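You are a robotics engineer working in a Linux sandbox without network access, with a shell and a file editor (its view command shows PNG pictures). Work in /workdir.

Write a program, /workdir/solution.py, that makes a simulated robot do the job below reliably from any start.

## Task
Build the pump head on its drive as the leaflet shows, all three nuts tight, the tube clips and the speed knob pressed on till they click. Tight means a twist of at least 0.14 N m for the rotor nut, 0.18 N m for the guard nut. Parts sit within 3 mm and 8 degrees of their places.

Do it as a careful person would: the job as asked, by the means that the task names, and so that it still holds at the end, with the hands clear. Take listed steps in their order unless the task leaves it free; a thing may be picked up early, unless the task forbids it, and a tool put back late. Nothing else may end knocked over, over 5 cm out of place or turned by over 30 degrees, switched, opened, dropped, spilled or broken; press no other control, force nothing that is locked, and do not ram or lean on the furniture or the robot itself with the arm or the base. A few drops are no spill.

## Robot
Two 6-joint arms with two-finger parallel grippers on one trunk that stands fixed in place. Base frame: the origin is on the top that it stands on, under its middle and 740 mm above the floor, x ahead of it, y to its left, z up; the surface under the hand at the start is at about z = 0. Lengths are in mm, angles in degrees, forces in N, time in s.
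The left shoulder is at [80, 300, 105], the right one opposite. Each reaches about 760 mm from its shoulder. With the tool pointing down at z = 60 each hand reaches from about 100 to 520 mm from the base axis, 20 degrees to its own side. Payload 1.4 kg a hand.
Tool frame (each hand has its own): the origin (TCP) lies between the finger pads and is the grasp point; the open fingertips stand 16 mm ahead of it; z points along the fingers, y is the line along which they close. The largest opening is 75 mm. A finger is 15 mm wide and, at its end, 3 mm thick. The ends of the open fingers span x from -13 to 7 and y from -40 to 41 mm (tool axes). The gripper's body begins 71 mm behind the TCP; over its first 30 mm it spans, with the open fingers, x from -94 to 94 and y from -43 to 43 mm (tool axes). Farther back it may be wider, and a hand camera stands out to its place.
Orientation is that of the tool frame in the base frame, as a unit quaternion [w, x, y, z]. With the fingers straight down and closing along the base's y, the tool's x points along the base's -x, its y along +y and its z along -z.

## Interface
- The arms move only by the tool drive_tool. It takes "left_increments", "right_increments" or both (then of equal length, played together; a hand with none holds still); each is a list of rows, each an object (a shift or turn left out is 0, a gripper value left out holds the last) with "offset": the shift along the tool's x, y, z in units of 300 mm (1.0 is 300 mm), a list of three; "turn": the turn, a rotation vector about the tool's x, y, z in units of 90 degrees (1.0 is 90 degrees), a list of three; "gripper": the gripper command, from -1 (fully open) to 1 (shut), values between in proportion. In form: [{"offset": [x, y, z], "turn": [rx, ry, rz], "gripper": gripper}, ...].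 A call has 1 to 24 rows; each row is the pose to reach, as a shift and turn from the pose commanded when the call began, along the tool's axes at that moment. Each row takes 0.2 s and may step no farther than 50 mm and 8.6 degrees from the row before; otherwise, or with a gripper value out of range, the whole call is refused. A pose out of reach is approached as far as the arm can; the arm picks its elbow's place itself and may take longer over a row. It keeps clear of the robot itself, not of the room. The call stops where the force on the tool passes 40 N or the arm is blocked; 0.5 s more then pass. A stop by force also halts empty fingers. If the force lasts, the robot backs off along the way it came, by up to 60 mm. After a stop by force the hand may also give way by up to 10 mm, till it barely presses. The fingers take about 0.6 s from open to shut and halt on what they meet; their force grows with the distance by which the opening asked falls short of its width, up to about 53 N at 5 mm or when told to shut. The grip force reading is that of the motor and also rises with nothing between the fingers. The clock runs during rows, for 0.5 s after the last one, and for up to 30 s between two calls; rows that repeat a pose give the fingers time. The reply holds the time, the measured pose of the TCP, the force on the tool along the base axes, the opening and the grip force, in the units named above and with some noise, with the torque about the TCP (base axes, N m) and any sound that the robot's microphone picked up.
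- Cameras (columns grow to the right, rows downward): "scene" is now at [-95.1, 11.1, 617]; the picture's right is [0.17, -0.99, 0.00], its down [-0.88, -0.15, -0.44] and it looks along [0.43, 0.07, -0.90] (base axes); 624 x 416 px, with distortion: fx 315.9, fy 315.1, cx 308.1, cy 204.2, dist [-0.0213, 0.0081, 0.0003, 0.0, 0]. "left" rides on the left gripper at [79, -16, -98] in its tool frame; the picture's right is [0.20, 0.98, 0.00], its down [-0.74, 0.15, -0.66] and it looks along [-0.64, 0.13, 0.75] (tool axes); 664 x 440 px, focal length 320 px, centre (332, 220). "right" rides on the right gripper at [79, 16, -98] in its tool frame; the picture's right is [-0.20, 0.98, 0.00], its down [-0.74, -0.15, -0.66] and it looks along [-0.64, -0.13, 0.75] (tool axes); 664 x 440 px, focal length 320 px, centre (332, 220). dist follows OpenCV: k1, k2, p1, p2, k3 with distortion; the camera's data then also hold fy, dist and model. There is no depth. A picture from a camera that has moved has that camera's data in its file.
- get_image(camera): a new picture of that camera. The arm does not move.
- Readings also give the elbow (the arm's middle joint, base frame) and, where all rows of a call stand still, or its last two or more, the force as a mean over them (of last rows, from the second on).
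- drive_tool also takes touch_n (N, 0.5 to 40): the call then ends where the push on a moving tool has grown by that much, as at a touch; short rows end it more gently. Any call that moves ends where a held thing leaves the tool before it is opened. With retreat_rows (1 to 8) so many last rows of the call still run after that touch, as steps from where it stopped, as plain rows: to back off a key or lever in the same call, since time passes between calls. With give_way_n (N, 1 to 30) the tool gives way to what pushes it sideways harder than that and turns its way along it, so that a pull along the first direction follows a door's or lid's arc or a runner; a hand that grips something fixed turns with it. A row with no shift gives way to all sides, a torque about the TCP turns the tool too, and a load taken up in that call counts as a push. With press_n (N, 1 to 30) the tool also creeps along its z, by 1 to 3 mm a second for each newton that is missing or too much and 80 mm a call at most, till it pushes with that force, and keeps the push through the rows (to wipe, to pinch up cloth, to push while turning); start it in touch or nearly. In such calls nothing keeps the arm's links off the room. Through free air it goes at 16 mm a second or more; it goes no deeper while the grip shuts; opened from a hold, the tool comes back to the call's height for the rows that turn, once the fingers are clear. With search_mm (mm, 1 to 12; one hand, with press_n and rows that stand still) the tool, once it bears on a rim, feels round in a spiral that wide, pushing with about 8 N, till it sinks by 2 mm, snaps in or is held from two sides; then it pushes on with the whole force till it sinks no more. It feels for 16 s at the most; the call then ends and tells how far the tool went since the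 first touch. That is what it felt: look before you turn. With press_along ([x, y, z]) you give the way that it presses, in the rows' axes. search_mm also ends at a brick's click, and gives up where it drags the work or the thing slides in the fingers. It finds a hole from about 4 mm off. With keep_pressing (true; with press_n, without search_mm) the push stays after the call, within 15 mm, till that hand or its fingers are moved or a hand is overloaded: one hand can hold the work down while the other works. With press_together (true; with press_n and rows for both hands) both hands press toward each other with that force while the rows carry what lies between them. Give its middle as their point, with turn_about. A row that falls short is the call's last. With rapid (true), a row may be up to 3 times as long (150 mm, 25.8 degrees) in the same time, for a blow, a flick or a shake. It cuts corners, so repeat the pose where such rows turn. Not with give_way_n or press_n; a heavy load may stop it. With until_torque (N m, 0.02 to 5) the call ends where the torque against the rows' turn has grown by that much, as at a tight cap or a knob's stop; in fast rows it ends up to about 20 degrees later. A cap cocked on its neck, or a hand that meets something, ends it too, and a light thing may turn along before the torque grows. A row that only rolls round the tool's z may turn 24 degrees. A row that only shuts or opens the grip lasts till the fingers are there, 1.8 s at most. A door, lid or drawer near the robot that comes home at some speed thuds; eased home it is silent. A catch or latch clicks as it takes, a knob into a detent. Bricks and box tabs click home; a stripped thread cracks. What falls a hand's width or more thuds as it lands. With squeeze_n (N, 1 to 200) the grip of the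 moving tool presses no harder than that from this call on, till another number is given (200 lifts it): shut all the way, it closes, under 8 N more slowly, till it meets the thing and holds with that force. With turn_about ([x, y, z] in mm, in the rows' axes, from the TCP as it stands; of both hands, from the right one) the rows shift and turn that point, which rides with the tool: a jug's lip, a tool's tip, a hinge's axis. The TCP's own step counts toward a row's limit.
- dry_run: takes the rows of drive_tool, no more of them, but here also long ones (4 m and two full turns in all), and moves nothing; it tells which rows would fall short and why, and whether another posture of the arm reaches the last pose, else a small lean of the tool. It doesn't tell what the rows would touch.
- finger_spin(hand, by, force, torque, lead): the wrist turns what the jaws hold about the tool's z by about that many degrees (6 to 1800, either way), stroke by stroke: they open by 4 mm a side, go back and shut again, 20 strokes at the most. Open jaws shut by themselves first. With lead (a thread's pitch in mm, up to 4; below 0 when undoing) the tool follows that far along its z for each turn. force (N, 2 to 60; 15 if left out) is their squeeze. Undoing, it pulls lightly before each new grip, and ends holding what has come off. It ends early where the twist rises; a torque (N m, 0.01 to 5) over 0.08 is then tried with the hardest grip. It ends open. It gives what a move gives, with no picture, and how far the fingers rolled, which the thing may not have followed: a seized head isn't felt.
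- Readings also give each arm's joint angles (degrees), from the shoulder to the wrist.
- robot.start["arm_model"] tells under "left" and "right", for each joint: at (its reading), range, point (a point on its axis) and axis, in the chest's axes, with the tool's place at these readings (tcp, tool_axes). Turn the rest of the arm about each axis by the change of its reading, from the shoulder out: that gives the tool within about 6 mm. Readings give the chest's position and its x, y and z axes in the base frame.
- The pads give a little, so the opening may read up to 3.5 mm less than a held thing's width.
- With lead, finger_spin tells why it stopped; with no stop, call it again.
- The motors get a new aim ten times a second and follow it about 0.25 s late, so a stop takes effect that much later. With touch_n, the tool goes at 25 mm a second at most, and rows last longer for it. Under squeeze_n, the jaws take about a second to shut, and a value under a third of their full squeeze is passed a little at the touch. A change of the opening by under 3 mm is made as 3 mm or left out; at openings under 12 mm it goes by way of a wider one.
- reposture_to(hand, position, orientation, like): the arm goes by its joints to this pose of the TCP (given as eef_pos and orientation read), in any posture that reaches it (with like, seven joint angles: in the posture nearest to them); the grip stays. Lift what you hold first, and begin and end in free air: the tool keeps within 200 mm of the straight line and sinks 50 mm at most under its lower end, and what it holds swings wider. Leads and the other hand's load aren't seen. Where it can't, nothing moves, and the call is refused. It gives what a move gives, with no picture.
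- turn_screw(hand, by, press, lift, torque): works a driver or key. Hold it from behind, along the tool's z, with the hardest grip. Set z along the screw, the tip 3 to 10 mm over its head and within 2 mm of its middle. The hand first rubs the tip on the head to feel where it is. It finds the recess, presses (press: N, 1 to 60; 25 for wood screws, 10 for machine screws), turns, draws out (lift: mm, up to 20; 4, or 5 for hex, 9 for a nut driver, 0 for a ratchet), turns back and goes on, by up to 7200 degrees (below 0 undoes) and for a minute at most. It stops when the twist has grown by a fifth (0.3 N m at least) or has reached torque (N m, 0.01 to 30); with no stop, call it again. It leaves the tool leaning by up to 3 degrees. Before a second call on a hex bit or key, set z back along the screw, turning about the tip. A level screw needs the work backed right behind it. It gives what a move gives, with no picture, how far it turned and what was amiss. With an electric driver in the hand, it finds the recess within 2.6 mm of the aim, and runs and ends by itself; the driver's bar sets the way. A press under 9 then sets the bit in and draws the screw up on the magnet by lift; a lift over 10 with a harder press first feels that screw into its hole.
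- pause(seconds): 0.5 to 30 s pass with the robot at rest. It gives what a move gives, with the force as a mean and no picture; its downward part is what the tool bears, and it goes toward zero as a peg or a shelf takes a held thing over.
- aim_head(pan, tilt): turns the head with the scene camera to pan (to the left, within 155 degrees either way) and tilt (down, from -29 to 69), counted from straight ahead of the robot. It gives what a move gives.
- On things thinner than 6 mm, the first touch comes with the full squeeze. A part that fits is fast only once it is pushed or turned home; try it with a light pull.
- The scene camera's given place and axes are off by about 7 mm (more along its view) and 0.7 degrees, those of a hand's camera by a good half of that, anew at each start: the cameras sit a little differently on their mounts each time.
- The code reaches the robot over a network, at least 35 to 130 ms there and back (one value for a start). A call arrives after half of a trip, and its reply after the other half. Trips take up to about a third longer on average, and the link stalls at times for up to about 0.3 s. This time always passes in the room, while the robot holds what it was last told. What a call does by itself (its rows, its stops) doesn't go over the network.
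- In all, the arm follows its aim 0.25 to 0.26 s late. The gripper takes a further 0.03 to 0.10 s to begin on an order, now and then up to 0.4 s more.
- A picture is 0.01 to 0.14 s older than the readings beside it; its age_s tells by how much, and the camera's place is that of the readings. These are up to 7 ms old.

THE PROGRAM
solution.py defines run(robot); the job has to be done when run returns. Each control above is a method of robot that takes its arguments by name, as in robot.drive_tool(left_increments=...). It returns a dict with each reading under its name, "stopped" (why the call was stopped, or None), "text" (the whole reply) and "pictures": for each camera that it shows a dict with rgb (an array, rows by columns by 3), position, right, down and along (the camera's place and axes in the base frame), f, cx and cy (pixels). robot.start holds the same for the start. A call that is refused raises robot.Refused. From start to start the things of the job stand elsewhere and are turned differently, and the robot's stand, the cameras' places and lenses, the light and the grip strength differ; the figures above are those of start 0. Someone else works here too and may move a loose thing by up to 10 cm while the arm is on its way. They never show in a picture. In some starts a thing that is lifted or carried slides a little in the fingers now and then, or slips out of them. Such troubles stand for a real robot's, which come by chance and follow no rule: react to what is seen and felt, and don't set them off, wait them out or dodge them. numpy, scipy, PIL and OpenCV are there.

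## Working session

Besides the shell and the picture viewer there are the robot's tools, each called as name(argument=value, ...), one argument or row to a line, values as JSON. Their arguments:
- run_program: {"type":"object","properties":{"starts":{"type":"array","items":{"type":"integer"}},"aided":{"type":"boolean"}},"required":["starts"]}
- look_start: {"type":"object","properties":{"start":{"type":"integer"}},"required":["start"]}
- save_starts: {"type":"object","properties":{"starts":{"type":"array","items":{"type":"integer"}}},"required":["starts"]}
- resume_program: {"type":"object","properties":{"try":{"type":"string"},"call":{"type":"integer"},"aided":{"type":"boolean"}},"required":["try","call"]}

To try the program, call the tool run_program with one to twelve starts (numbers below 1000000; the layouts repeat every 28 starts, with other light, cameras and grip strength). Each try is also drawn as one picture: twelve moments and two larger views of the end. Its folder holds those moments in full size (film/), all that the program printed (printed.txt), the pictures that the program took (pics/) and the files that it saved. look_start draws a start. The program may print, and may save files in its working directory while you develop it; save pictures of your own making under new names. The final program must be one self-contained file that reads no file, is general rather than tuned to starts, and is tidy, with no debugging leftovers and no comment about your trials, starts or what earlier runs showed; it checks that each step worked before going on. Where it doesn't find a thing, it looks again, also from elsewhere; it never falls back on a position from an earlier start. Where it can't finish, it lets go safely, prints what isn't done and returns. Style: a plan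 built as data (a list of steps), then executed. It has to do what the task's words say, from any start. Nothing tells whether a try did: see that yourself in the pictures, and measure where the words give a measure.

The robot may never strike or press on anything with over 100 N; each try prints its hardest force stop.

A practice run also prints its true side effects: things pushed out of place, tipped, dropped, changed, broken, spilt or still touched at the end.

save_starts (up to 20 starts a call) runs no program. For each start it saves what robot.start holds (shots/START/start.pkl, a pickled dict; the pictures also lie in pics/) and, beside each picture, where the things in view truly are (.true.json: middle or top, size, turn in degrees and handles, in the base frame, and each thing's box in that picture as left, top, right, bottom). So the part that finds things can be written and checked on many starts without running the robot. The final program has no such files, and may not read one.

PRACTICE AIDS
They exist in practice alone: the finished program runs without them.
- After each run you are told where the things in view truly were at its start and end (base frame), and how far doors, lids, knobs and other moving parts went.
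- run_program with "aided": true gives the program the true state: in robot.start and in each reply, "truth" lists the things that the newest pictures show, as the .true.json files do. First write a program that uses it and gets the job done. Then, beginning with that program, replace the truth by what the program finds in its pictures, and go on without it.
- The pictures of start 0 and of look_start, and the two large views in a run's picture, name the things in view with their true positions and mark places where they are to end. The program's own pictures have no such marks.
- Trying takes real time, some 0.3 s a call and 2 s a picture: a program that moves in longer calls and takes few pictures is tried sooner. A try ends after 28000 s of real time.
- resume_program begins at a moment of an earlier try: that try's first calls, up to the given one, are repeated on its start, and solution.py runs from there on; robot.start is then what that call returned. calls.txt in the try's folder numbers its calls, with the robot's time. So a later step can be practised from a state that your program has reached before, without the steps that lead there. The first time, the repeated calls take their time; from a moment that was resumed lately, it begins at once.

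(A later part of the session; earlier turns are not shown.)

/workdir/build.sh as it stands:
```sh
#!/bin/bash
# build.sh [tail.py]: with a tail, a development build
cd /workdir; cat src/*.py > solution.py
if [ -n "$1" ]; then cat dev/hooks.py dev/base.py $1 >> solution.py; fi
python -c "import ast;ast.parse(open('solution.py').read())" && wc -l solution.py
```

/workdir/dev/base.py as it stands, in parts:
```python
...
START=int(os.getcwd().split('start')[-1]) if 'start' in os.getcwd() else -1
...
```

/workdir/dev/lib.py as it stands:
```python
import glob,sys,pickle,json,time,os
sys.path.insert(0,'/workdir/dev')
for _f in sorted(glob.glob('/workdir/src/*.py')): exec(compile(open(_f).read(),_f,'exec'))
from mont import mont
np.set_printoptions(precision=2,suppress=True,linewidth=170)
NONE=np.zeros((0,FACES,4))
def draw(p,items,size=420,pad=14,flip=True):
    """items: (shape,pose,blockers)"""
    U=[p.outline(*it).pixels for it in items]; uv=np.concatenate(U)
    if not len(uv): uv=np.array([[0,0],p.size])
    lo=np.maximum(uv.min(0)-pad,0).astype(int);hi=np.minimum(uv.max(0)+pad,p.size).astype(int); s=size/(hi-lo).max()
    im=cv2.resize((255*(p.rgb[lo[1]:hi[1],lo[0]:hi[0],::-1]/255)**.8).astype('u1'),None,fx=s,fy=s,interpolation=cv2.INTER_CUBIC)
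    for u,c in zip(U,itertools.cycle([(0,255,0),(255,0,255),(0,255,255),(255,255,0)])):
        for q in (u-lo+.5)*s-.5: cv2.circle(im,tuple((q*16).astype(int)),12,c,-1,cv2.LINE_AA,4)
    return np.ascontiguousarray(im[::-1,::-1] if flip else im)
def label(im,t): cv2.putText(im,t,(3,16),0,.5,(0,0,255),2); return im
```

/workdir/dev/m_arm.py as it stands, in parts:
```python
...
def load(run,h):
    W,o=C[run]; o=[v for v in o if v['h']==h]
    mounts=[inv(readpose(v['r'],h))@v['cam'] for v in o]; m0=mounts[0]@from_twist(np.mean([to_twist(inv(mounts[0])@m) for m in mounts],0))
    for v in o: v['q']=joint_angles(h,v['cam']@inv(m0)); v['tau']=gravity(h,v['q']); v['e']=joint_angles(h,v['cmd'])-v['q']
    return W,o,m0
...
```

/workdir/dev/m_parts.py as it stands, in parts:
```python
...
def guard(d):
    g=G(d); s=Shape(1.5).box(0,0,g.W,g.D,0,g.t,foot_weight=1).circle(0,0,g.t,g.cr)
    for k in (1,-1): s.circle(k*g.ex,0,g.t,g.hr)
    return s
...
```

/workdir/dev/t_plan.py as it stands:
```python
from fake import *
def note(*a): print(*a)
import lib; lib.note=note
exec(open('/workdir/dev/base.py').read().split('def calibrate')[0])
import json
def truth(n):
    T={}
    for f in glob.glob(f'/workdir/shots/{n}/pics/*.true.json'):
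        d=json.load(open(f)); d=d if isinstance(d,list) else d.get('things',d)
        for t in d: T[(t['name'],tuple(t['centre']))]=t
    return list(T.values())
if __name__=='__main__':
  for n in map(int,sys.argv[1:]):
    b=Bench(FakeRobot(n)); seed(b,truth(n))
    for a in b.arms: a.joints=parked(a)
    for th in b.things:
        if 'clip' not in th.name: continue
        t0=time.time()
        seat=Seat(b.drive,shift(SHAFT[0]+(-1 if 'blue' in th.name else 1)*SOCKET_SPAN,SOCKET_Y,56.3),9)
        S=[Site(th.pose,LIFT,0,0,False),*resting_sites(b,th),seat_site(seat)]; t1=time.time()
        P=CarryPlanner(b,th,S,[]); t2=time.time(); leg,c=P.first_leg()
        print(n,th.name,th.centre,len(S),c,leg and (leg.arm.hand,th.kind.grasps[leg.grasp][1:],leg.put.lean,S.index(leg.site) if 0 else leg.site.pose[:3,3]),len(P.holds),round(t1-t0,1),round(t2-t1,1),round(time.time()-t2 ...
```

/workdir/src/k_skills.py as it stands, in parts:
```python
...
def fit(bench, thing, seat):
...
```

run_program(
  starts=[4,32,1,29,60,57],
  aided=true,
)

```text
start 4: the program ran to its end; ended at 56 s after 47 calls; force stops 0; side effects: ph rotor is still touched; picture: runs/011_start4/film.png
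truly, at the start (base frame, mm): pump drive middle [379.0, 76.0, 57.0], turned -87.0 degrees; pump rotor middle [344.0, 299.0, 17.0], turned 100.0 degrees; rotor plate middle [245.0, 269.0, 4.0], turned 103.0 degrees; tube track middle [398.0, 439.0, 19.0], turned 115.0 degrees; rotor guard middle [237.0, 87.0, 14.0], turned -92.0 degrees; roller middle [170.0, 7.0, 9.0], turned 165.0 degrees; roller middle [444.0, -76.0, 9.0], turned 132.0 degrees; roller middle [279.0, -72.0, 9.0], turned 12.0 degrees; roller middle [330.0, -139.0, 23.0], turned -42.0 degrees; rotor nut middle [504.0, -221.0, 8.0], turned 48.0 degrees; guard nut middle [217.0, -54.0, 8.0], turned 108.0 degrees; guard nut middle [351.0, -74.0, 8.0], turned 59.0 degrees; blue tube clip middle [169.0, -240.0, 8.0], turned -147.0 degrees; red tube clip middle [482.0, -289.0, 8.0], turned -63.0 degrees; speed knob middle [292.0, -309.0, 10.0], turned -108.0 degrees; collection tube middle [385.0, -365.0, 42.0], turned -90.0 degrees
truly, at the end (base frame, mm): pump drive middle [379.0, 76.0, 57.0], turned -87.0 degrees; pump rotor middle [342.0, 299.0, 56.0], turned 100.0 degrees; rotor plate middle [245.0, 269.0, 4.0], turned 103.0 degrees; tube track middle [398.0, 439.0, 19.0], turned 115.0 degrees; rotor guard middle [237.0, 87.0, 14.0], turned -92.0 degrees; roller middle [170.0, 7.0, 9.0], turned 165.0 degrees; roller middle [444.0, -76.0, 9.0], turned 132.0 degrees; roller middle [279.0, -72.0, 9.0], turned 12.0 degrees; roller middle [330.0, -139.0, 23.0], turned -42.0 degrees; rotor nut middle [504.0, -221.0, 8.0], turned 48.0 degrees; guard nut middle [217.0, -54.0, 8.0], turned 108.0 degrees; guard nut middle [351.0, -74.0, 8.0], turned 59.0 degrees; blue tube clip middle [169.0, -240.0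, 8.0], turned -147.0 degrees; red tube clip middle [482.0, -289.0, 8.0], turned -63.0 degrees; speed knob middle [292.0, -309.0, 10.0], turned -108.0 degrees; manifold tank middle [365.0, -600.0, 49.0], turned -90.0 degrees
^^^^^^^^^^^^^^^^^^^^^^^^^^^^^^^^^^^^^
  File "solution.py", line 1619, in fit
    seat = engage(bench, arm, seat)
  File "solution.py", line 1501, in engage
    raise Setback(f"the {thing.name} can't reach its seat with this grasp")
<run_path>.Setback: the rotor can't reach its seat with this grasp

start 32: the program ran to its end; ended at 256 s after 189 calls; force stops 0; side effects: ph nut1 is still touched; picture: runs/011_start32/film.png
truly, at the start (base frame, mm): pump drive middle [379.0, 76.0, 57.0], turned -87.0 degrees; pump rotor middle [344.0, 299.0, 17.0], turned 100.0 degrees; rotor plate middle [245.0, 269.0, 4.0], turned 103.0 degrees; tube track middle [398.0, 439.0, 19.0], turned 115.0 degrees; rotor guard middle [237.0, 87.0, 14.0], turned -92.0 degrees; roller middle [170.0, 7.0, 9.0], turned 165.0 degrees; roller middle [444.0, -76.0, 9.0], turned 132.0 degrees; roller middle [279.0, -72.0, 9.0], turned 12.0 degrees; roller middle [330.0, -139.0, 23.0], turned -42.0 degrees; rotor nut middle [504.0, -221.0, 8.0], turned 48.0 degrees; guard nut middle [217.0, -54.0, 8.0], turned 108.0 degrees; guard nut middle [351.0, -74.0, 8.0], turned 59.0 degrees; blue tube clip middle [169.0, -240.0, 8.0], turned -147.0 degrees; red tube clip middle [482.0, -289.0, 8.0], turned -63.0 degrees; speed knob middle [292.0, -309.0, 10.0], turned -108.0 degrees; collection tube middle [385.0, -365.0, 42.0], turned -90.0 degrees
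truly, at the end (base frame, mm): pump drive middle [379.0, 76.0, 57.0], turned -87.0 degrees; pump rotor middle [344.0, 299.0, 17.0], turned 100.0 degrees; rotor plate middle [245.0, 269.0, 4.0], turned 103.0 degrees; tube track middle [396.0, 104.0, 74.0], turned -88.0 degrees; rotor guard middle [387.0, 104.0, 96.0], turned -87.0 degrees; roller middle [170.0, 7.0, 9.0], turned 165.0 degrees; roller middle [444.0, -76.0, 9.0], turned 132.0 degrees; roller middle [279.0, -72.0, 9.0], turned 12.0 degrees; roller middle [330.0, -139.0, 23.0], turned -42.0 degrees; rotor nut middle [504.0, -221.0, 8.0], turned 48.0 degrees; guard nut middle [385.0, 168.0, 112.0], turned -130.0 degrees; guard nut middle [351.0, -74.0, 8.0], turned 59.0 degrees; blue tube clip middle [169.0, -240.0, 8.0], turned -147.0 degrees; red tube clip middle [482.0, -289.0, 8.0], turned -63.0 degrees; speed knob middle [292.0, -309.0, 10.0], turned -108.0 degrees; manifold tank middle [365.0, -600.0, 49.0], turned -90.0 degrees

start 1: the program ran to its end; ended at 47 s after 38 calls; force stops 0; side effects: none; picture: runs/011_start1/film.png
truly, at the start (base frame, mm): pump drive middle [405.0, 67.0, 57.0], turned -90.0 degrees; pump rotor middle [347.0, 257.0, 17.0], turned -100.0 degrees; rotor plate middle [298.0, 383.0, 4.0], turned -97.0 degrees; tube track middle [486.0, 383.0, 19.0], turned 9.0 degrees; rotor guard middle [251.0, 102.0, 14.0], turned -85.0 degrees; roller middle [180.0, -122.0, 9.0], turned 126.0 degrees; roller middle [375.0, -306.0, 9.0], turned 164.0 degrees; roller middle [217.0, -13.0, 9.0], turned -92.0 degrees; roller middle [173.0, 23.0, 9.0], turned 55.0 degrees; rotor nut middle [159.0, -51.0, 8.0], turned -133.0 degrees; guard nut middle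 [258.0, -242.0, 8.0], turned -130.0 degrees; guard nut middle [265.0, -304.0, 8.0], turned 88.0 degrees; blue tube clip middle [456.0, -84.0, 8.0], turned 156.0 degrees; red tube clip middle [206.0, -296.0, 8.0], turned 54.0 degrees; speed knob middle [452.0, -211.0, 24.0], turned 91.0 degrees; collection tube middle [385.0, -365.0, 42.0], turned -90.0 degrees
truly, at the end (base frame, mm): pump drive middle [405.0, 67.0, 57.0], turned -90.0 degrees; pump rotor middle [347.0, 257.0, 17.0], turned -100.0 degrees; rotor plate middle [298.0, 383.0, 4.0], turned -97.0 degrees; tube track middle [486.0, 383.0, 19.0], turned 9.0 degrees; rotor guard middle [251.0, 102.0, 14.0], turned -85.0 degrees; roller middle [180.0, -122.0, 9.0], turned 126.0 degrees; roller middle [375.0, -306.0, 9.0], turned 164.0 degrees; roller middle [217.0, -13.0, 9.0], turned -92.0 degrees; roller middle [173.0, 23.0, 9.0], turned 55.0 degrees; rotor nut middle [159.0, -51.0, 8.0], turned -133.0 degrees; guard nut middle [258.0, -242.0, 8.0], turned -130.0 degrees; guard nut middle [265.0, -304.0, 8.0], turned 88.0 degrees; blue tube clip middle [456.0, -84.0, 8.0], turned 156.0 degrees; red tube clip middle [206.0, -296.0, 8.0], turned 54.0 degrees; speed knob middle [452.0, -211.0, 24.0], turned 91.0 degrees; peg board middle [385.0, -175.0, 11.0], turned -90.0 degrees
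                                                  ~~~~~^^^^^^^^^^^^^^^^^
  File "solution.py", line 1610, in fetch
    take(bench, thing, leg)
    ~~~~^^^^^^^^^^^^^^^^^^^
  File "solution.py", line 1441, in take
    raise Setback(f"the {thing.name} has moved")
<run_path>.Setback: the knob has moved

start 29: the program ran to its end; ended at 48 s after 38 calls; force stops 0; side effects: none; picture: runs/011_start29/film.png
truly, at the start (base frame, mm): pump drive middle [405.0, 67.0, 57.0], turned -90.0 degrees; pump rotor middle [347.0, 257.0, 17.0], turned -100.0 degrees; rotor plate middle [298.0, 383.0, 4.0], turned -97.0 degrees; tube track middle [486.0, 383.0, 19.0], turned 9.0 degrees; rotor guard middle [251.0, 102.0, 14.0], turned -85.0 degrees; roller middle [180.0, -122.0, 9.0], turned 126.0 degrees; roller middle [375.0, -306.0, 9.0], turned 164.0 degrees; roller middle [217.0, -13.0, 9.0], turned -92.0 degrees; roller middle [173.0, 23.0, 9.0], turned 55.0 degrees; rotor nut middle [159.0, -51.0, 8.0], turned -133.0 degrees; guard nut middle [258.0, -242.0, 8.0], turned -130.0 degrees; guard nut middle [265.0, -304.0, 8.0], turned 88.0 degrees; blue tube clip middle [456.0, -84.0, 8.0], turned 156.0 degrees; red tube clip middle [206.0, -296.0, 8.0], turned 54.0 degrees; speed knob middle [452.0, -211.0, 24.0], turned 91.0 degrees; collection tube middle [385.0, -365.0, 42.0], turned -90.0 degrees
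truly, at the end (base frame, mm): pump drive middle [405.0, 67.0, 57.0], turned -90.0 degrees; pump rotor middle [347.0, 257.0, 17.0], turned -100.0 degrees; rotor plate middle [298.0, 383.0, 4.0], turned -97.0 degrees; tube track middle [486.0, 383.0, 19.0], turned 9.0 degrees; rotor guard middle [251.0, 102.0, 14.0], turned -85.0 degrees; roller middle [180.0, -122.0, 9.0], turned 126.0 degrees; roller middle [375.0, -306.0, 9.0], turned 164.0 degrees; roller middle [217.0, -13.0, 9.0], turned -92.0 degrees; roller middle [173.0, 23.0, 9.0], turned 55.0 degrees; rotor nut middle [159.0, -51.0, 8.0], turned -133.0 degrees; guard nut middle [258.0, -242.0, 8.0], turned -130.0 degrees; guard nut middle [265.0, -304.0, 8.0], turned 88.0 degrees; blue tube clip middle [456.0, -84.0, 8.0], turned 156.0 degrees; red tube clip middle [206.0, -296.0, 8.0], turned 54.0 degrees; speed knob middle [452.0, -211.0, 24.0], turned 91.0 degrees; peg board middle [385.0, -175.0, 11.0], turned -90.0 degrees
                                                  ~~~~~^^^^^^^^^^^^^^^^^
  File "solution.py", line 1610, in fetch
    take(bench, thing, leg)
    ~~~~^^^^^^^^^^^^^^^^^^^
  File "solution.py", line 1441, in take
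    raise Setback(f"the {thing.name} has moved")
<run_path>.Setback: the knob has moved

start 60: the program ran to its end; ended at 41 s after 39 calls; force stops 0; side effects: none; picture: runs/011_start60/film.png
truly, at the start (base frame, mm): pump drive middle [379.0, 76.0, 57.0], turned -87.0 degrees; pump rotor middle [344.0, 299.0, 17.0], turned 100.0 degrees; rotor plate middle [245.0, 269.0, 4.0], turned 103.0 degrees; tube track middle [398.0, 439.0, 19.0], turned 115.0 degrees; rotor guard middle [237.0, 87.0, 14.0], turned -92.0 degrees; roller middle [170.0, 7.0, 9.0], turned 165.0 degrees; roller middle [444.0, -76.0, 9.0], turned 132.0 degrees; roller middle [279.0, -72.0, 9.0], turned 12.0 degrees; roller middle [330.0, -139.0, 23.0], turned -42.0 degrees; rotor nut middle [504.0, -221.0, 8.0], turned 48.0 degrees; guard nut middle [217.0, -54.0, 8.0], turned 108.0 degrees; guard nut middle [351.0, -74.0, 8.0], turned 59.0 degrees; blue tube clip middle [169.0, -240.0, 8.0], turned -147.0 degrees; red tube clip middle [482.0, -289.0, 8.0], turned -63.0 degrees; speed knob middle [292.0, -309.0, 10.0], turned -108.0 degrees; collection tube middle [385.0, -365.0, 42.0], turned -90.0 degrees
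truly, at the end (base frame, mm): pump drive middle [379.0, 76.0, 57.0], turned -87.0 degrees; pump rotor middle [344.0, 299.0, 17.0], turned 100.0 degrees; rotor plate middle [245.0, 269.0, 4.0], turned 103.0 degrees; tube track middle [398.0, 439.0, 19.0], turned 115.0 degrees; rotor guard middle [237.0, 87.0, 14.0], turned -92.0 degrees; roller middle [170.0, 7.0, 9.0], turned 165.0 degrees; roller middle [444.0, -76.0, 9.0], turned 132.0 degrees; roller middle [279.0, -72.0, 9.0], turned 12.0 degrees; roller middle [330.0, -139.0, 23.0], turned -42.0 degrees; rotor nut middle [504.0, -221.0, 8.0], turned 48.0 degrees; guard nut middle [217.0, -54.0, 8.0], turned 108.0 degrees; guard nut middle [351.0, -74.0, 8.0], turned 59.0 degrees; blue tube clip middle [169.0, -240.0, 8.0], turned -147.0 degrees; red tube clip middle [482.0, -289.0, 8.0], turned -63.0 degrees; speed knob middle [292.0, -309.0, 10.0], turned -108.0 degrees; collection tube middle [309.0, -365.0, 42.0], turned -90.0 degrees
e(raised(thing.pose @ grasp.pose, LIFT[-1])), OPEN)
    ~~~~~~~~~~~~^^^^^^^^^^^^^^^^^^^^^^^^^^^^^^^^^^^^^^^^^^^^^^^^^^^^^^^^^^^^^^^^^
  File "solution.py", line 1268, in travel
    raise Setback("the robot's own body is in the arm's way")
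<run_path>.Setback: the robot's own body is in the arm's way

start 57: the program ran to its end; ended at 51 s after 44 calls; force stops 1, the hardest at 42 N; side effects: spe tube1 is still touched; picture: runs/011_start57/film.png
truly, at the start (base frame, mm): pump drive middle [405.0, 67.0, 57.0], turned -90.0 degrees; pump rotor middle [347.0, 257.0, 17.0], turned -100.0 degrees; rotor plate middle [298.0, 383.0, 4.0], turned -97.0 degrees; tube track middle [486.0, 383.0, 19.0], turned 9.0 degrees; rotor guard middle [251.0, 102.0, 14.0], turned -85.0 degrees; roller middle [180.0, -122.0, 9.0], turned 126.0 degrees; roller middle [375.0, -306.0, 9.0], turned 164.0 degrees; roller middle [217.0, -13.0, 9.0], turned -92.0 degrees; roller middle [173.0, 23.0, 9.0], turned 55.0 degrees; rotor nut middle [159.0, -51.0, 8.0], turned -133.0 degrees; guard nut middle [258.0, -242.0, 8.0], turned -130.0 degrees; guard nut middle [265.0, -304.0, 8.0], turned 88.0 degrees; blue tube clip middle [456.0, -84.0, 8.0], turned 156.0 degrees; red tube clip middle [206.0, -296.0, 8.0], turned 54.0 degrees; speed knob middle [452.0, -211.0, 24.0], turned 91.0 degrees; collection tube middle [385.0, -365.0, 42.0], turned -90.0 degrees
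truly, at the end (base frame, mm): pump drive middle [405.0, 67.0, 57.0], turned -90.0 degrees; pump rotor middle [347.0, 257.0, 17.0], turned -100.0 degrees; rotor plate middle [298.0, 383.0, 4.0], turned -97.0 degrees; tube track middle [486.0, 383.0, 19.0], turned 9.0 degrees; rotor guard middle [251.0, 102.0, 14.0], turned -85.0 degrees; roller middle [180.0, -122.0, 9.0], turned 126.0 degrees; roller middle [375.0, -306.0, 9.0], turned 164.0 degrees; roller middle [217.0, -13.0, 9.0], turned -92.0 degrees; roller middle [173.0, 23.0, 9.0], turned 55.0 degrees; rotor nut middle [159.0, -51.0, 8.0], turned -133.0 degrees; guard nut middle [258.0, -242.0, 8.0], turned -130.0 degrees; guard nut middle [265.0, -304.0, 8.0], turned 88.0 degrees; blue tube clip middle [456.0, -84.0, 8.0], turned 156.0 degrees; red tube clip middle [206.0, -296.0, 8.0], turned 54.0 degrees; speed knob middle [452.0, -211.0, 24.0], turned 91.0 degrees; collection tube middle [347.0, -365.0, 42.0], turned -90.0 degrees
1450, in take
    arm.settle(raised(goal, over), tolerance=0.3 + leg.take.gap / 7, tries=2)
    ~~~~~~~~~~^^^^^^^^^^^^^^^^^^^^^^^^^^^^^^^^^^^^^^^^^^^^^^^^^^^^^^^^^^^^^^^
  File "solution.py", line 1008, in settle
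    raise Setback("the hand met something")
<run_path>.Setback: the hand met something
```

```bash
cd /workdir; tail -n +12 runs/011_start32/notes.txt | grep -v "see drive" | cut -c1-220; for s in 4 1 60 57; do echo == $s; tail -n +12 runs/011_start$s/notes.txt | grep -v '^  \|^$' | cut -c1-260; done
```

```text
[37 t43 p12]    identify track 0.8002428989053406 [395.4 437.1  18.3] tilt 1.0
[37 t43 p12] leg left (11.1, array([ 0. , 45.5, 26. ]), 20, 0.0) 26.6 7 0 [383.28 103.51  55.  ]
[40 t46 p13]    see track True 0.83 0.69 [ 0.4  0.4  0.6  0.1 -0.2 -0.1]
[44 t52 p14]    see track True 0.79 0.81 [-0.   0.2  0.3  0.  -0.  -0.1]
[49 t57 p15]    see track True 0.64 0.86 [ 1.6  1.3  1.7 -0.6 -0.2  2.1]
[53 t65 p16]    see track True 0.71 0.86 [ 0.1  0.3  0.3 -0.2 -0.1  0.2]
[58 t72 p17]    see track True 0.74 0.86 [ 0.7 -0.3  0.5 -2.1 -0.6 -1.9]
[58 t72 p17] miss [-0.07 -2.35 -0.36 -2.39 -0.62 -2.11]
[62 t78 p18]    see track True 0.74 0.86 [ 0. -0.  0. -0. -0.  0.]
[62 t78 p18] miss [-0.53  0.09  0.86  0.24  0.08  0.22]
[63 t80 p18] down [ 0.48  0.38 -6.78  0.27 -0.14 -0.21] [1.2, 0.3, -1.3]
[64 t82 p18] sink 39.2 [-0.04  0.92 41.11  0.26 -0.15 -0.21] [1.2, -0.1, 2.3]
[65 t83 p18] sink 29.1 [ 0.66  0.15 29.46  0.25 -0.13 -0.22] [-0.4, -0.3, 0.3]
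[66 t84 p18] sink 17.5 [-0.27  0.44 19.18  0.24 -0.14 -0.22] [1.3, -0.1, -1.3]
[67 t85 p18] sink 7.2 [ 0.81 -0.29  9.74  0.42 -0.12 -0.37] [2.1, -0.5, -0.4]
[68 t86 p18] sink -2.3 [-0.1   0.33  0.01  0.37 -0.12 -0.13] [-0.2, -0.9, 0.4]
[71 t89 p19]    see track True 0.85 0.64 [ 0.5 -0.1 -0.4  0.1  0.2 -0.1]
[71 t89 p19] placed dict_values([True, True]) [ 0.05  0.02 -0.19  0.09  0.17 -0.22]
[71 t89 p19] CHECKPOINT track 71 cpu 6
[74 t92 p20]    identify guard 0.7816640284165538 [232.7  87.5  13.5] tilt 0.0
[74 t92 p20] leg left (56, (0, 0, 4), 10, 0.0) 26.8 7 0 [384.39 103.25  92.01]
[77 t94 p21]    see guard True 0.76 0.71 [ 0.7 -0.2 -0.7 -0.1 -0.1  0. ]
[81 t99 p22]    see guard True 0.79 0.77 [ 0.5 -0.3  0.2  0.  -0.1 -0. ]
[85 t103 p23]    see guard True 0.76 0.76 [-0.9 -0.1  2.3  0.  -0.1  0.2]
[88 t106 p24]    see guard True 0.68 0.76 [-0.3 -0.1  0.3 -0.1  0.   0. ]
[93 t113 p25]    see guard True 0.7 0.76 [-0.1 -0.   0.1 -0.   0.  -0. ]
[93 t113 p25] miss [-0.68  0.12 -0.64 -0.1   0.18  0.07]
[97 t119 p26]    see guard True 0.71 0.76 [-0.1 -0.   0.1 -0.  -0.  -0. ]
[97 t119 p26] miss [-0.    0.22 -1.08 -0.18  0.29  0.19]
[98 t121 p26] down [-0.02 -0.19 -8.21 -0.08  0.04  0.  ] [0.7, -0.8, -0.5]
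[99 t122 p26] sink 0.8 [-0.07  0.05  1.36  0.09  0.03 -0.15] [0.1, -1.7, -0.8]
[102 t125 p27]    see guard True 0.76 0.67 [-0.  -0.2 -1.1  0.1  0.3  0. ]
[102 t125 p27] placed dict_values([True, True]) [-0.06 -0.12 -0.75  0.1   0.29 -0.12]
[102 t125 p27] CHECKPOINT guard 102 cpu 9
[105 t128 p28]    identify black nut 0.8104890650955131 [214.1 -53.3   8. ] tilt 0.0
[105 t128 p28] leg left (26.6, (0, 0, 10), 10, 2) 27.9 7 0 [381.69 167.41 100.01]
[108 t131 p29]    see black nut True 0.84 1.0 [-0.3  0.8 -0.2 -0.  -0.1  0. ]
[113 t138 p30]    see black nut True 0.81 1.0 [ 1.2 -1.3  0.2 -0.1 -0.3 -0.1]
[119 t145 p31]    see black nut True 0.73 0.67 [ 1.5  0.3  2.   0.1 -1.  -0. ]
[122 t149 p32]    see black nut True 0.71 0.66 [-0.1  0.   0.3  0.  -0.1 -0. ]
[127 t157 p33]    see black nut True 0.69 0.67 [-0.  -0.   0.1  0.1 -0.   0. ]
[127 t157 p33] miss [-0.08  2.15  0.64  0.15  0.03  0.26]
[132 t165 p34]    see black nut True 0.7 0.75 [-3.4  0.1 -0.7  0.3 -1.3  0. ]
[132 t165 p34] miss [-4.37  0.46 -0.99  0.14 -1.32  0.28]
[134 t167 p35]    see black nut True 0.69 0.75 [-0.   0.   0.   0.2  0.  -0. ]
[134 t167 p35] miss [-0.13  0.1  -0.82  0.17  0.09 -0.12]
[134 t167 p35] CHECKPOINT hover 134 cpu 11
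[135 t168 p35] cmd 13 [ 0.44 -0.33 14.28  0.08 -0.37 -0.16] F [0.9, -0.1, 0.5] M [0.01, -0.03, -0.06] dq [ 0.11  0.23  0.01  0.12 -0.13  0.06] o 24.4
[136 t169 p35] cmd 9 [ 0.18 -0.39  9.44  0.18 -0.25 -0.27] F [1.4, -0.1, -0.3] M [0.02, 0.06, -0.03] dq [ 0.18  0.16 -0.09  0.15 -0.21  0.11] o 24.4
[137 t170 p35] cmd 5 [ 0.84 -0.21  6.42  0.07 -0.38 -0.16] F [0.8, -0.4, -0.1] M [0.01, -0.03, 0.02] dq [ 0.08  0.16  0.13  0.07 -0.12  0.09] o 24.4
[138 t172 p35] cmd 1 [ 0.75 -0.15  4.39  0.21 -0.48 -0.39] F [0.8, 0.5, 2.7] M [0.05, 0.05, -0.04] dq [ 0.17  0.25  0.47 -0.28 -0.26  0.26] o 24.4
[139 t172 p36]    see black nut True 0.72 0.74 [ 0.   0.  -0.1  0.  -0.1  0. ]
[139 t172 p36] looked [ 0.66  0.04  4.41  0.17 -0.5  -0.33] F [0.8, 0.5, 2.7] M [0.05, 0.05, -0.04] dq [ 0.13  0.18  0.61 -0.47 -0.19  0.24] o 24.4
[139 t172 p36] CHECKPOINT down 139 cpu 12
[140 t174 p36] turned [  2.01  -2.67  22.88  61.52 161.12  -4.97] F [0.5, 0.4, 0.4] M [0.03, -0.05, 0.03] dq [-0.08  0.09  0.34 -0.22  0.06 -0.47] o 24.4
[143 t178 p37] [([385.0, 168.0, 114.0], 145.0), ([351.0, -74.0, 8.0], 59.0)]
[144 t180 p37] gripped [  1.24   0.93  21.79 -43.45 166.62   2.7 ] F [0.3, -0.8, 0.4] M [0.02, 0.06, 0.04] dq [ 0.18  0.2   0.01 -0.25 -0.15  0.3 ] o 25.9
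[145 t182 p37] turned [  0.77  -1.48  21.68  61.6  161.34  -4.85] F [2.5, 0.0, 1.4] M [0.03, 0.14, 0.05] dq [-0.08  0.25 -0.09 -0.15 -0.05 -0.42] o 25.9
[148 t186 p38] [([385.0, 168.0, 114.0], 74.0), ([351.0, -74.0, 8.0], 59.0)]
[149 t188 p38] gripped [  1.58   0.78  21.52 -43.33 166.75   2.32] F [0.3, -1.3, -0.1] M [0.02, 0.07, 0.01] dq [ 0.08  0.14  0.03 -0.17  0.13  0.48] o 25.5
[150 t191 p38] turned [  1.26  -1.75  21.34  61.96 161.45  -4.89] F [0.1, 0.2, 0.1] M [0.0, -0.05, -0.01] dq [-0.03 -0.08  0.26 -0.41 -0.05 -0.26] o 25.5
[153 t195 p39] [([385.0, 168.0, 113.0], 4.0), ([351.0, -74.0, 8.0], 59.0)]
[154 t197 p39] gripped [  1.77  -0.09  21.29 -43.05 166.48   2.57] F [0.2, 0.6, 0.1] M [0.16, 0.01, -0.04] dq [ 0.36  0.28 -0.18  0.12 -0.17  0.36] o 25.5
[155 t200 p39] turned [  1.2   -1.95  21.29  61.66 161.47  -4.68] F [-0.3, 0.8, -1.9] M [-0.03, -0.04, 0.03] dq [ 0.04  0.03  0.11 -0.23 -0.19 -0.52] o 25.5
[158 t204 p40] [([385.0, 168.0, 113.0], -68.0), ([351.0, -74.0, 8.0], 59.0)]
[159 t205 p40] gripped [  0.69   0.22  21.73 -43.66 166.69   2.7 ] F [-0.5, 0.1, 0.6] M [0.05, -0.05, 0.03] dq [ 0.28  0.21 -0.01 -0.35 -0.13  0.07] o 25.9
[160 t208 p40] turned [  0.47  -1.02  21.1   61.45 161.56  -4.51] F [-1.2, 0.8, 0.5] M [-0.08, 0.01, 0.04] dq [-0.04  0.23 -0.21 -0.12 -0.3  -0.59] o 25.9
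[163 t212 p41] [([385.0, 168.0, 113.0], -138.0), ([351.0, -74.0, 8.0], 59.0)]
[164 t214 p41] gripped [  2.27   1.37  21.76 -43.75 166.44   2.89] F [-0.8, 0.5, -0.2] M [-0.02, 0.03, 0.03] dq [ 0.15  0.04  0.22 -0.27 -0.32  0.12] o 24.4
[165 t216 p41] turned [  1.76  -1.75  21.3   61.53 161.13  -4.81] F [-1.2, 0.2, -0.5] M [0.01, -0.13, 0.07] dq [-0.08  0.24 -0.15  0.15 -0.04 -0.43] o 24.4
[168 t220 p42] [([385.0, 168.0, 113.0], 149.0), ([351.0, -74.0, 8.0], 59.0)]
[169 t222 p42] gripped [  1.87   0.44  21.14 -43.58 166.49   3.09] F [1.3, -0.6, 1.0] M [0.1, 0.04, -0.02] dq [ 0.37  0.04  0.1  -0.21 -0.45  0.01] o 26.3
[170 t225 p42] turned [  1.49  -1.86  21.14  61.63 161.37  -4.49] F [1.0, 0.1, 0.1] M [-0.05, 0.01, 0.03] dq [ 0.07  0.09 -0.   -0.06 -0.3  -0.54] o 26.3
[173 t229 p43] [([385.0, 168.0, 113.0], 78.0), ([351.0, -74.0, 8.0], 59.0)]
[174 t231 p43] gripped [  2.14   0.58  21.8  -43.38 166.42   2.92] F [0.2, -0.5, -0.2] M [0.05, 0.02, -0.04] dq [ 0.33  0.12  0.14 -0.17 -0.39  0.18] o 24.8
[175 t234 p43] turned [  1.59  -1.88  21.83  61.37 161.34  -4.64] F [2.2, -1.3, 2.0] M [0.05, 0.09, 0.05] dq [-0.    0.15  0.08 -0.1  -0.19 -0.64] o 24.4
[178 t238 p44] [([385.0, 168.0, 113.0], 11.0), ([351.0, -74.0, 8.0], 59.0)]
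[179 t239 p44] gripped [  1.36   0.86  21.79 -43.62 166.58   2.71] F [-0.4, -0.6, 0.3] M [0.11, 0.04, 0.04] dq [ 0.19  0.18  0.05 -0.27 -0.16  0.18] o 25.9
[180 t242 p44] turned [  0.97  -1.46  21.54  61.41 161.52  -5.04] F [-0.6, -0.3, 0.0] M [0.09, -0.18, 0.04] dq [-0.16  0.08  0.1  -0.29  0.06 -0.51] o 25.9
[183 t246 p45] [([385.0, 168.0, 112.0], -60.0), ([351.0, -74.0, 8.0], 59.0)]
[184 t248 p45] gripped [  1.62   1.03  21.19 -43.45 166.62   2.69] F [-1.6, 0.3, 0.5] M [0.01, -0.06, -0.05] dq [ 0.16  0.13 -0.02 -0.14 -0.15  0.32] o 25.2
[185 t251 p45] turned [  1.35  -1.69  20.97  61.96 161.38  -4.52] F [0.0, 0.4, 0.6] M [-0.08, 0.13, 0.03] dq [ 0.06  0.02  0.04 -0.17 -0.29 -0.34] o 25.2
[188 t254 p46] [([385.0, 168.0, 112.0], -130.0), ([351.0, -74.0, 8.0], 59.0)]
[189 t256 p46] gripped [  2.03   0.18  21.5  -43.21 166.46   2.92] F [2.1, -0.9, 0.3] M [0.03, 0.09, -0.03] dq [ 0.4   0.13  0.07 -0.1  -0.39  0.22] o 25.5
[189 t256 p46] CHECKPOINT end 189 cpu 12
[189 t256 p46] END cpu 12
== 4
[37 t43 p12]    identify rotor 0.6122618958147005 [339.6 298.6  17. ] tilt 0.0
[37 t43 p12] leg left (50, (0, 0, 4.5), 10, 1) 32.8 7 0 [384.18 103.38  55.  ]
[40 t48 p13]    see rotor True 0.73 1.0 [ 0.2  0.2 -0.1  0.1  0.3 -0.1]
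[43 t51 p14]    see rotor True 0.71 1.0 [-0.1 -0.1 -0.1 -0.1  0.   0.1]
[47 t56 p15]    see rotor True 0.6 0.92 [ 0.4  0.3  1.7 -0.2 -0.2 -0.7]
[47 t56 p15] Traceback (most recent call last):
<run_path>.Setback: the rotor can't reach its seat with this grasp
[47 t56 p15] CHECKPOINT end 47 cpu 5
[47 t56 p15] END cpu 5
== 1
[35 t40 p12]    identify knob 0.4502924910548665 [ 460.6 -211.8    9.9] tilt 178.0
[35 t40 p12] leg right (26, (0, 0, 11), -130, 2) 80.1 7 10 [ 260.1  -131.51   13.  ]
[38 t47 p13]    see knob False
[38 t47 p13] Traceback (most recent call last):
<run_path>.Setback: the knob has moved
[38 t47 p13] CHECKPOINT end 38 cpu 9
[38 t47 p13] END cpu 9
== 60
[35 t40 p12]    identify blue clip 0.765216821993929 [ 166.3 -242.4    7.7] tilt 90.0
[35 t40 p12] leg right (20, (0, 0, 20), 60, 6) 40.6 7 0 [320.06 127.38  56.3 ]
[39 t40 p12] Traceback (most recent call last):
<run_path>.Setback: the robot's own body is in the arm's way
[39 t40 p12] CHECKPOINT end 39 cpu 4
[39 t40 p12] END cpu 4
== 57
[35 t40 p12]    identify red clip 0.7693811614254774 [ 204.5 -296.9    7.8] tilt 91.0
[35 t40 p12] leg right (20, (0, 0, 20), 70, 6) 42.6 7 0 [352.63  69.58  56.3 ]
[38 t42 p13]    see red clip True 0.71 1.0 [ 0.6 -0.  -0.7 -0.   0.1 -0.2]
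[43 t49 p14]    see red clip True 0.69 1.0 [ 0.2  0.5 -2.7 -0.3  0.1 -0.3]
[44 t51 p14] REPLY drive_tool {'stopped': 'stopped in row 5 (right hand): the force on the tool passed its limit at 42 N (the readings are from after the stop); the commanded pose is now the measured one', 'stops so far': '1, the hardest at 42 N', 'stopped in 
[44 t51 p14] Traceback (most recent call last):
<run_path>.Setback: the hand met something
[44 t51 p14] CHECKPOINT end 44 cpu 4
[44 t51 p14] END cpu 4
```

```bash
cd /workdir
cat dev/mont.py; python - <<'E'
import sys; sys.path.insert(0,'dev')
from lib import *
ims=[label(cv2.imread(f'shots/{n}/pics/000_scene.png')[:300],str(n)) for n in (2,3,5,7,9,10,14,16,17,21,23,26)]
cv2.imwrite('dev/v.png',np.vstack([np.hstack(ims[i:i+3]) for i in range(0,12,3)]))
E
```

```text
import sys,cv2,numpy as np
def mont(ims,out,cols=2,scale=1,rot=False):
    ims=[cv2.imread(i) if isinstance(i,str) else i for i in ims]
    if rot: ims=[i[::-1,::-1] for i in ims]
    if scale!=1: ims=[cv2.resize(i,None,fx=scale,fy=scale,interpolation=cv2.INTER_CUBIC if scale>1 else cv2.INTER_AREA) for i in ims]
    H=max(i.shape[0] for i in ims);W=max(i.shape[1] for i in ims)
    rows=(len(ims)+cols-1)//cols;o=np.zeros((rows*H,cols*W,3),np.uint8)
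    for k,i in enumerate(ims): o[k//cols*H:k//cols*H+i.shape[0],k%cols*W:k%cols*W+i.shape[1]]=i
    cv2.imwrite(out,o)
if __name__=='__main__':
    mont(sys.argv[4:],'/workdir/dev/v.png',int(sys.argv[1]),float(sys.argv[2]),int(sys.argv[3]))
```

View /workdir/dev/v.png

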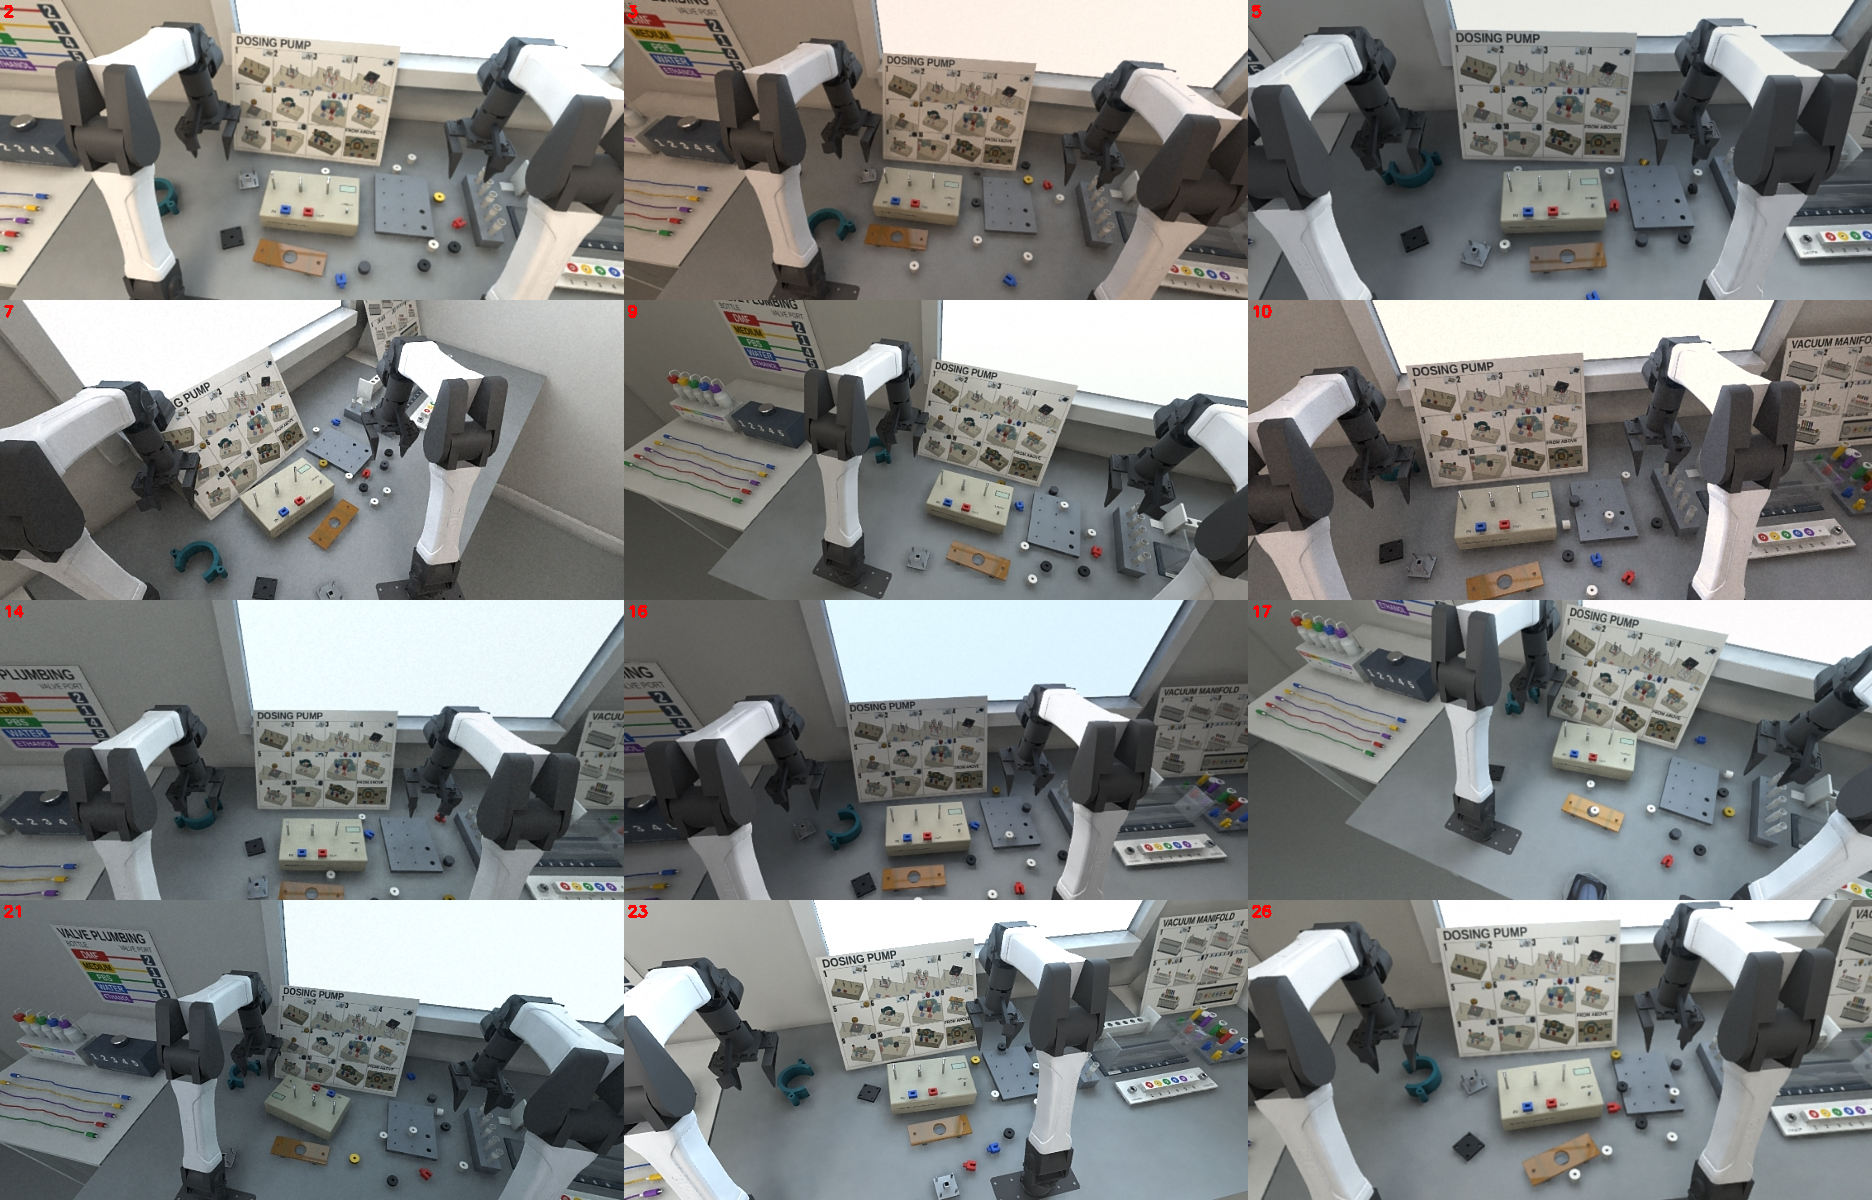

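```bash
cd /workdir; python - <<'E'
import sys; sys.path.insert(0,'dev')
from lib import *
import json
for n in range(28):
    o=[]
    for f in sorted(glob.glob(f'shots/{n}/pics/*.true.json')):
        for t in json.load(open(f))['things']:
            if t['name'] not in ('pump rotor','rotor plate','roller','rotor nut','guard nut','tube track','rotor guard','speed knob','blue tube clip','red tube clip'):
                o.append((t['name'],tuple(int(v) for v in t['centre']),int(t['yaw'])))
                if n in (1,7,3,9): print('    ',t['name'],t['size'],t['foot_top_z'])
    print(n,' '.join(f"{a.split()[-1]}{b}{c}".replace(' ','') for a,b,c in sorted(set(o))))
E
python dev/mont.py 2 .7 0 runs/011_start57/o001.jpg runs/011_start57/o012.jpg runs/011_start1/o012.jpg runs/011_start57/o013.jpg
```

```text
0 tube(385,-365,42)-90 drive(370,55,57)92
     pump drive [225.0, 140.0, 113.0] [0.0, 113.0]
     collection tube [16.0, 16.0, 75.0] [4.0, 79.0]
     pump drive [225.0, 140.0, 113.0] [0.0, 113.0]
     collection tube [16.0, 16.0, 75.0] [4.0, 79.0]
     pump drive [225.0, 140.0, 113.0] [0.0, 113.0]
     collection tube [16.0, 16.0, 75.0] [4.0, 79.0]
1 tube(385,-365,42)-90 drive(405,67,57)-90
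2 tube(385,-365,42)-90 drive(347,50,57)-90
     pump drive [225.0, 140.0, 113.0] [0.0, 113.0]
     collection tube [16.0, 16.0, 75.0] [4.0, 79.0]
     pump drive [225.0, 140.0, 113.0] [0.0, 113.0]
     collection tube [16.0, 16.0, 75.0] [4.0, 79.0]
     pump drive [225.0, 140.0, 113.0] [0.0, 113.0]
     collection tube [16.0, 16.0, 75.0] [4.0, 79.0]
3 tube(385,-365,42)-90 drive(360,110,57)-89
4 tube(385,-365,42)-90 drive(379,76,57)-87
5 board(385,-275,11)-90 drive(365,-27,57)-90
6 tube(385,-365,42)-90 drive(365,73,57)-90
     pump drive [225.0, 140.0, 113.0] [0.0, 113.0]
     peg board [136.0, 184.0, 21.0] [0.0, 21.0]
     pump drive [225.0, 140.0, 113.0] [0.0, 113.0]
     peg board [136.0, 184.0, 21.0] [0.0, 21.0]
     pump drive [225.0, 140.0, 113.0] [0.0, 113.0]
     peg board [136.0, 184.0, 21.0] [0.0, 21.0]
7 board(537,-205,11)-45 drive(358,-18,57)-56
8 tube(385,-365,42)-90 drive(365,115,57)-88
     pump drive [225.0, 140.0, 113.0] [0.0, 113.0]
     collection tube [16.0, 16.0, 75.0] [4.0, 79.0]
     pump drive [225.0, 140.0, 113.0] [0.0, 113.0]
     collection tube [16.0, 16.0, 75.0] [4.0, 79.0]
     pump drive [225.0, 140.0, 113.0] [0.0, 113.0]
     collection tube [16.0, 16.0, 75.0] [4.0, 79.0]
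9 tube(385,-365,42)-90 drive(365,73,57)-90
10 tube(385,-365,42)-90 drive(383,51,57)-90
11 tube(385,-365,42)-90 drive(408,74,57)-86
12 board(385,-275,11)-90 drive(363,32,57)-85
13 board(385,-275,11)-90 drive(355,-50,57)93
14 board(385,-275,11)-90 drive(365,-27,57)-90
15 tube(385,-365,42)-90 drive(373,81,57)-101
16 board(385,-275,11)-90 drive(365,-27,57)-90
17 tube(385,-365,42)-90 drive(396,110,57)-80
18 tube(411,-415,42)-90 drive(346,21,57)-90
19 tube(385,-365,42)-90 drive(365,73,57)-90
20 board(385,-275,11)-90 drive(366,-46,57)-90
21 tube(385,-365,42)-90 tube(423,-365,42)-90 drive(384,140,57)74
22 tube(385,-365,42)-90 drive(376,74,57)-74
23 rest(238,-115,5)-89 board(385,-375,11)-90 drive(376,-121,57)-93
24 tube(385,-365,42)-90 tube(423,-365,42)-90 drive(365,73,57)-90
25 tube(385,-465,42)-90 board(365,-282,11)-96 drive(365,-27,57)-90
26 tube(385,-465,42)-90 board(385,-275,11)-90 drive(357,-32,57)-85
27 tube(385,-365,42)-90 drive(365,73,57)-90
```

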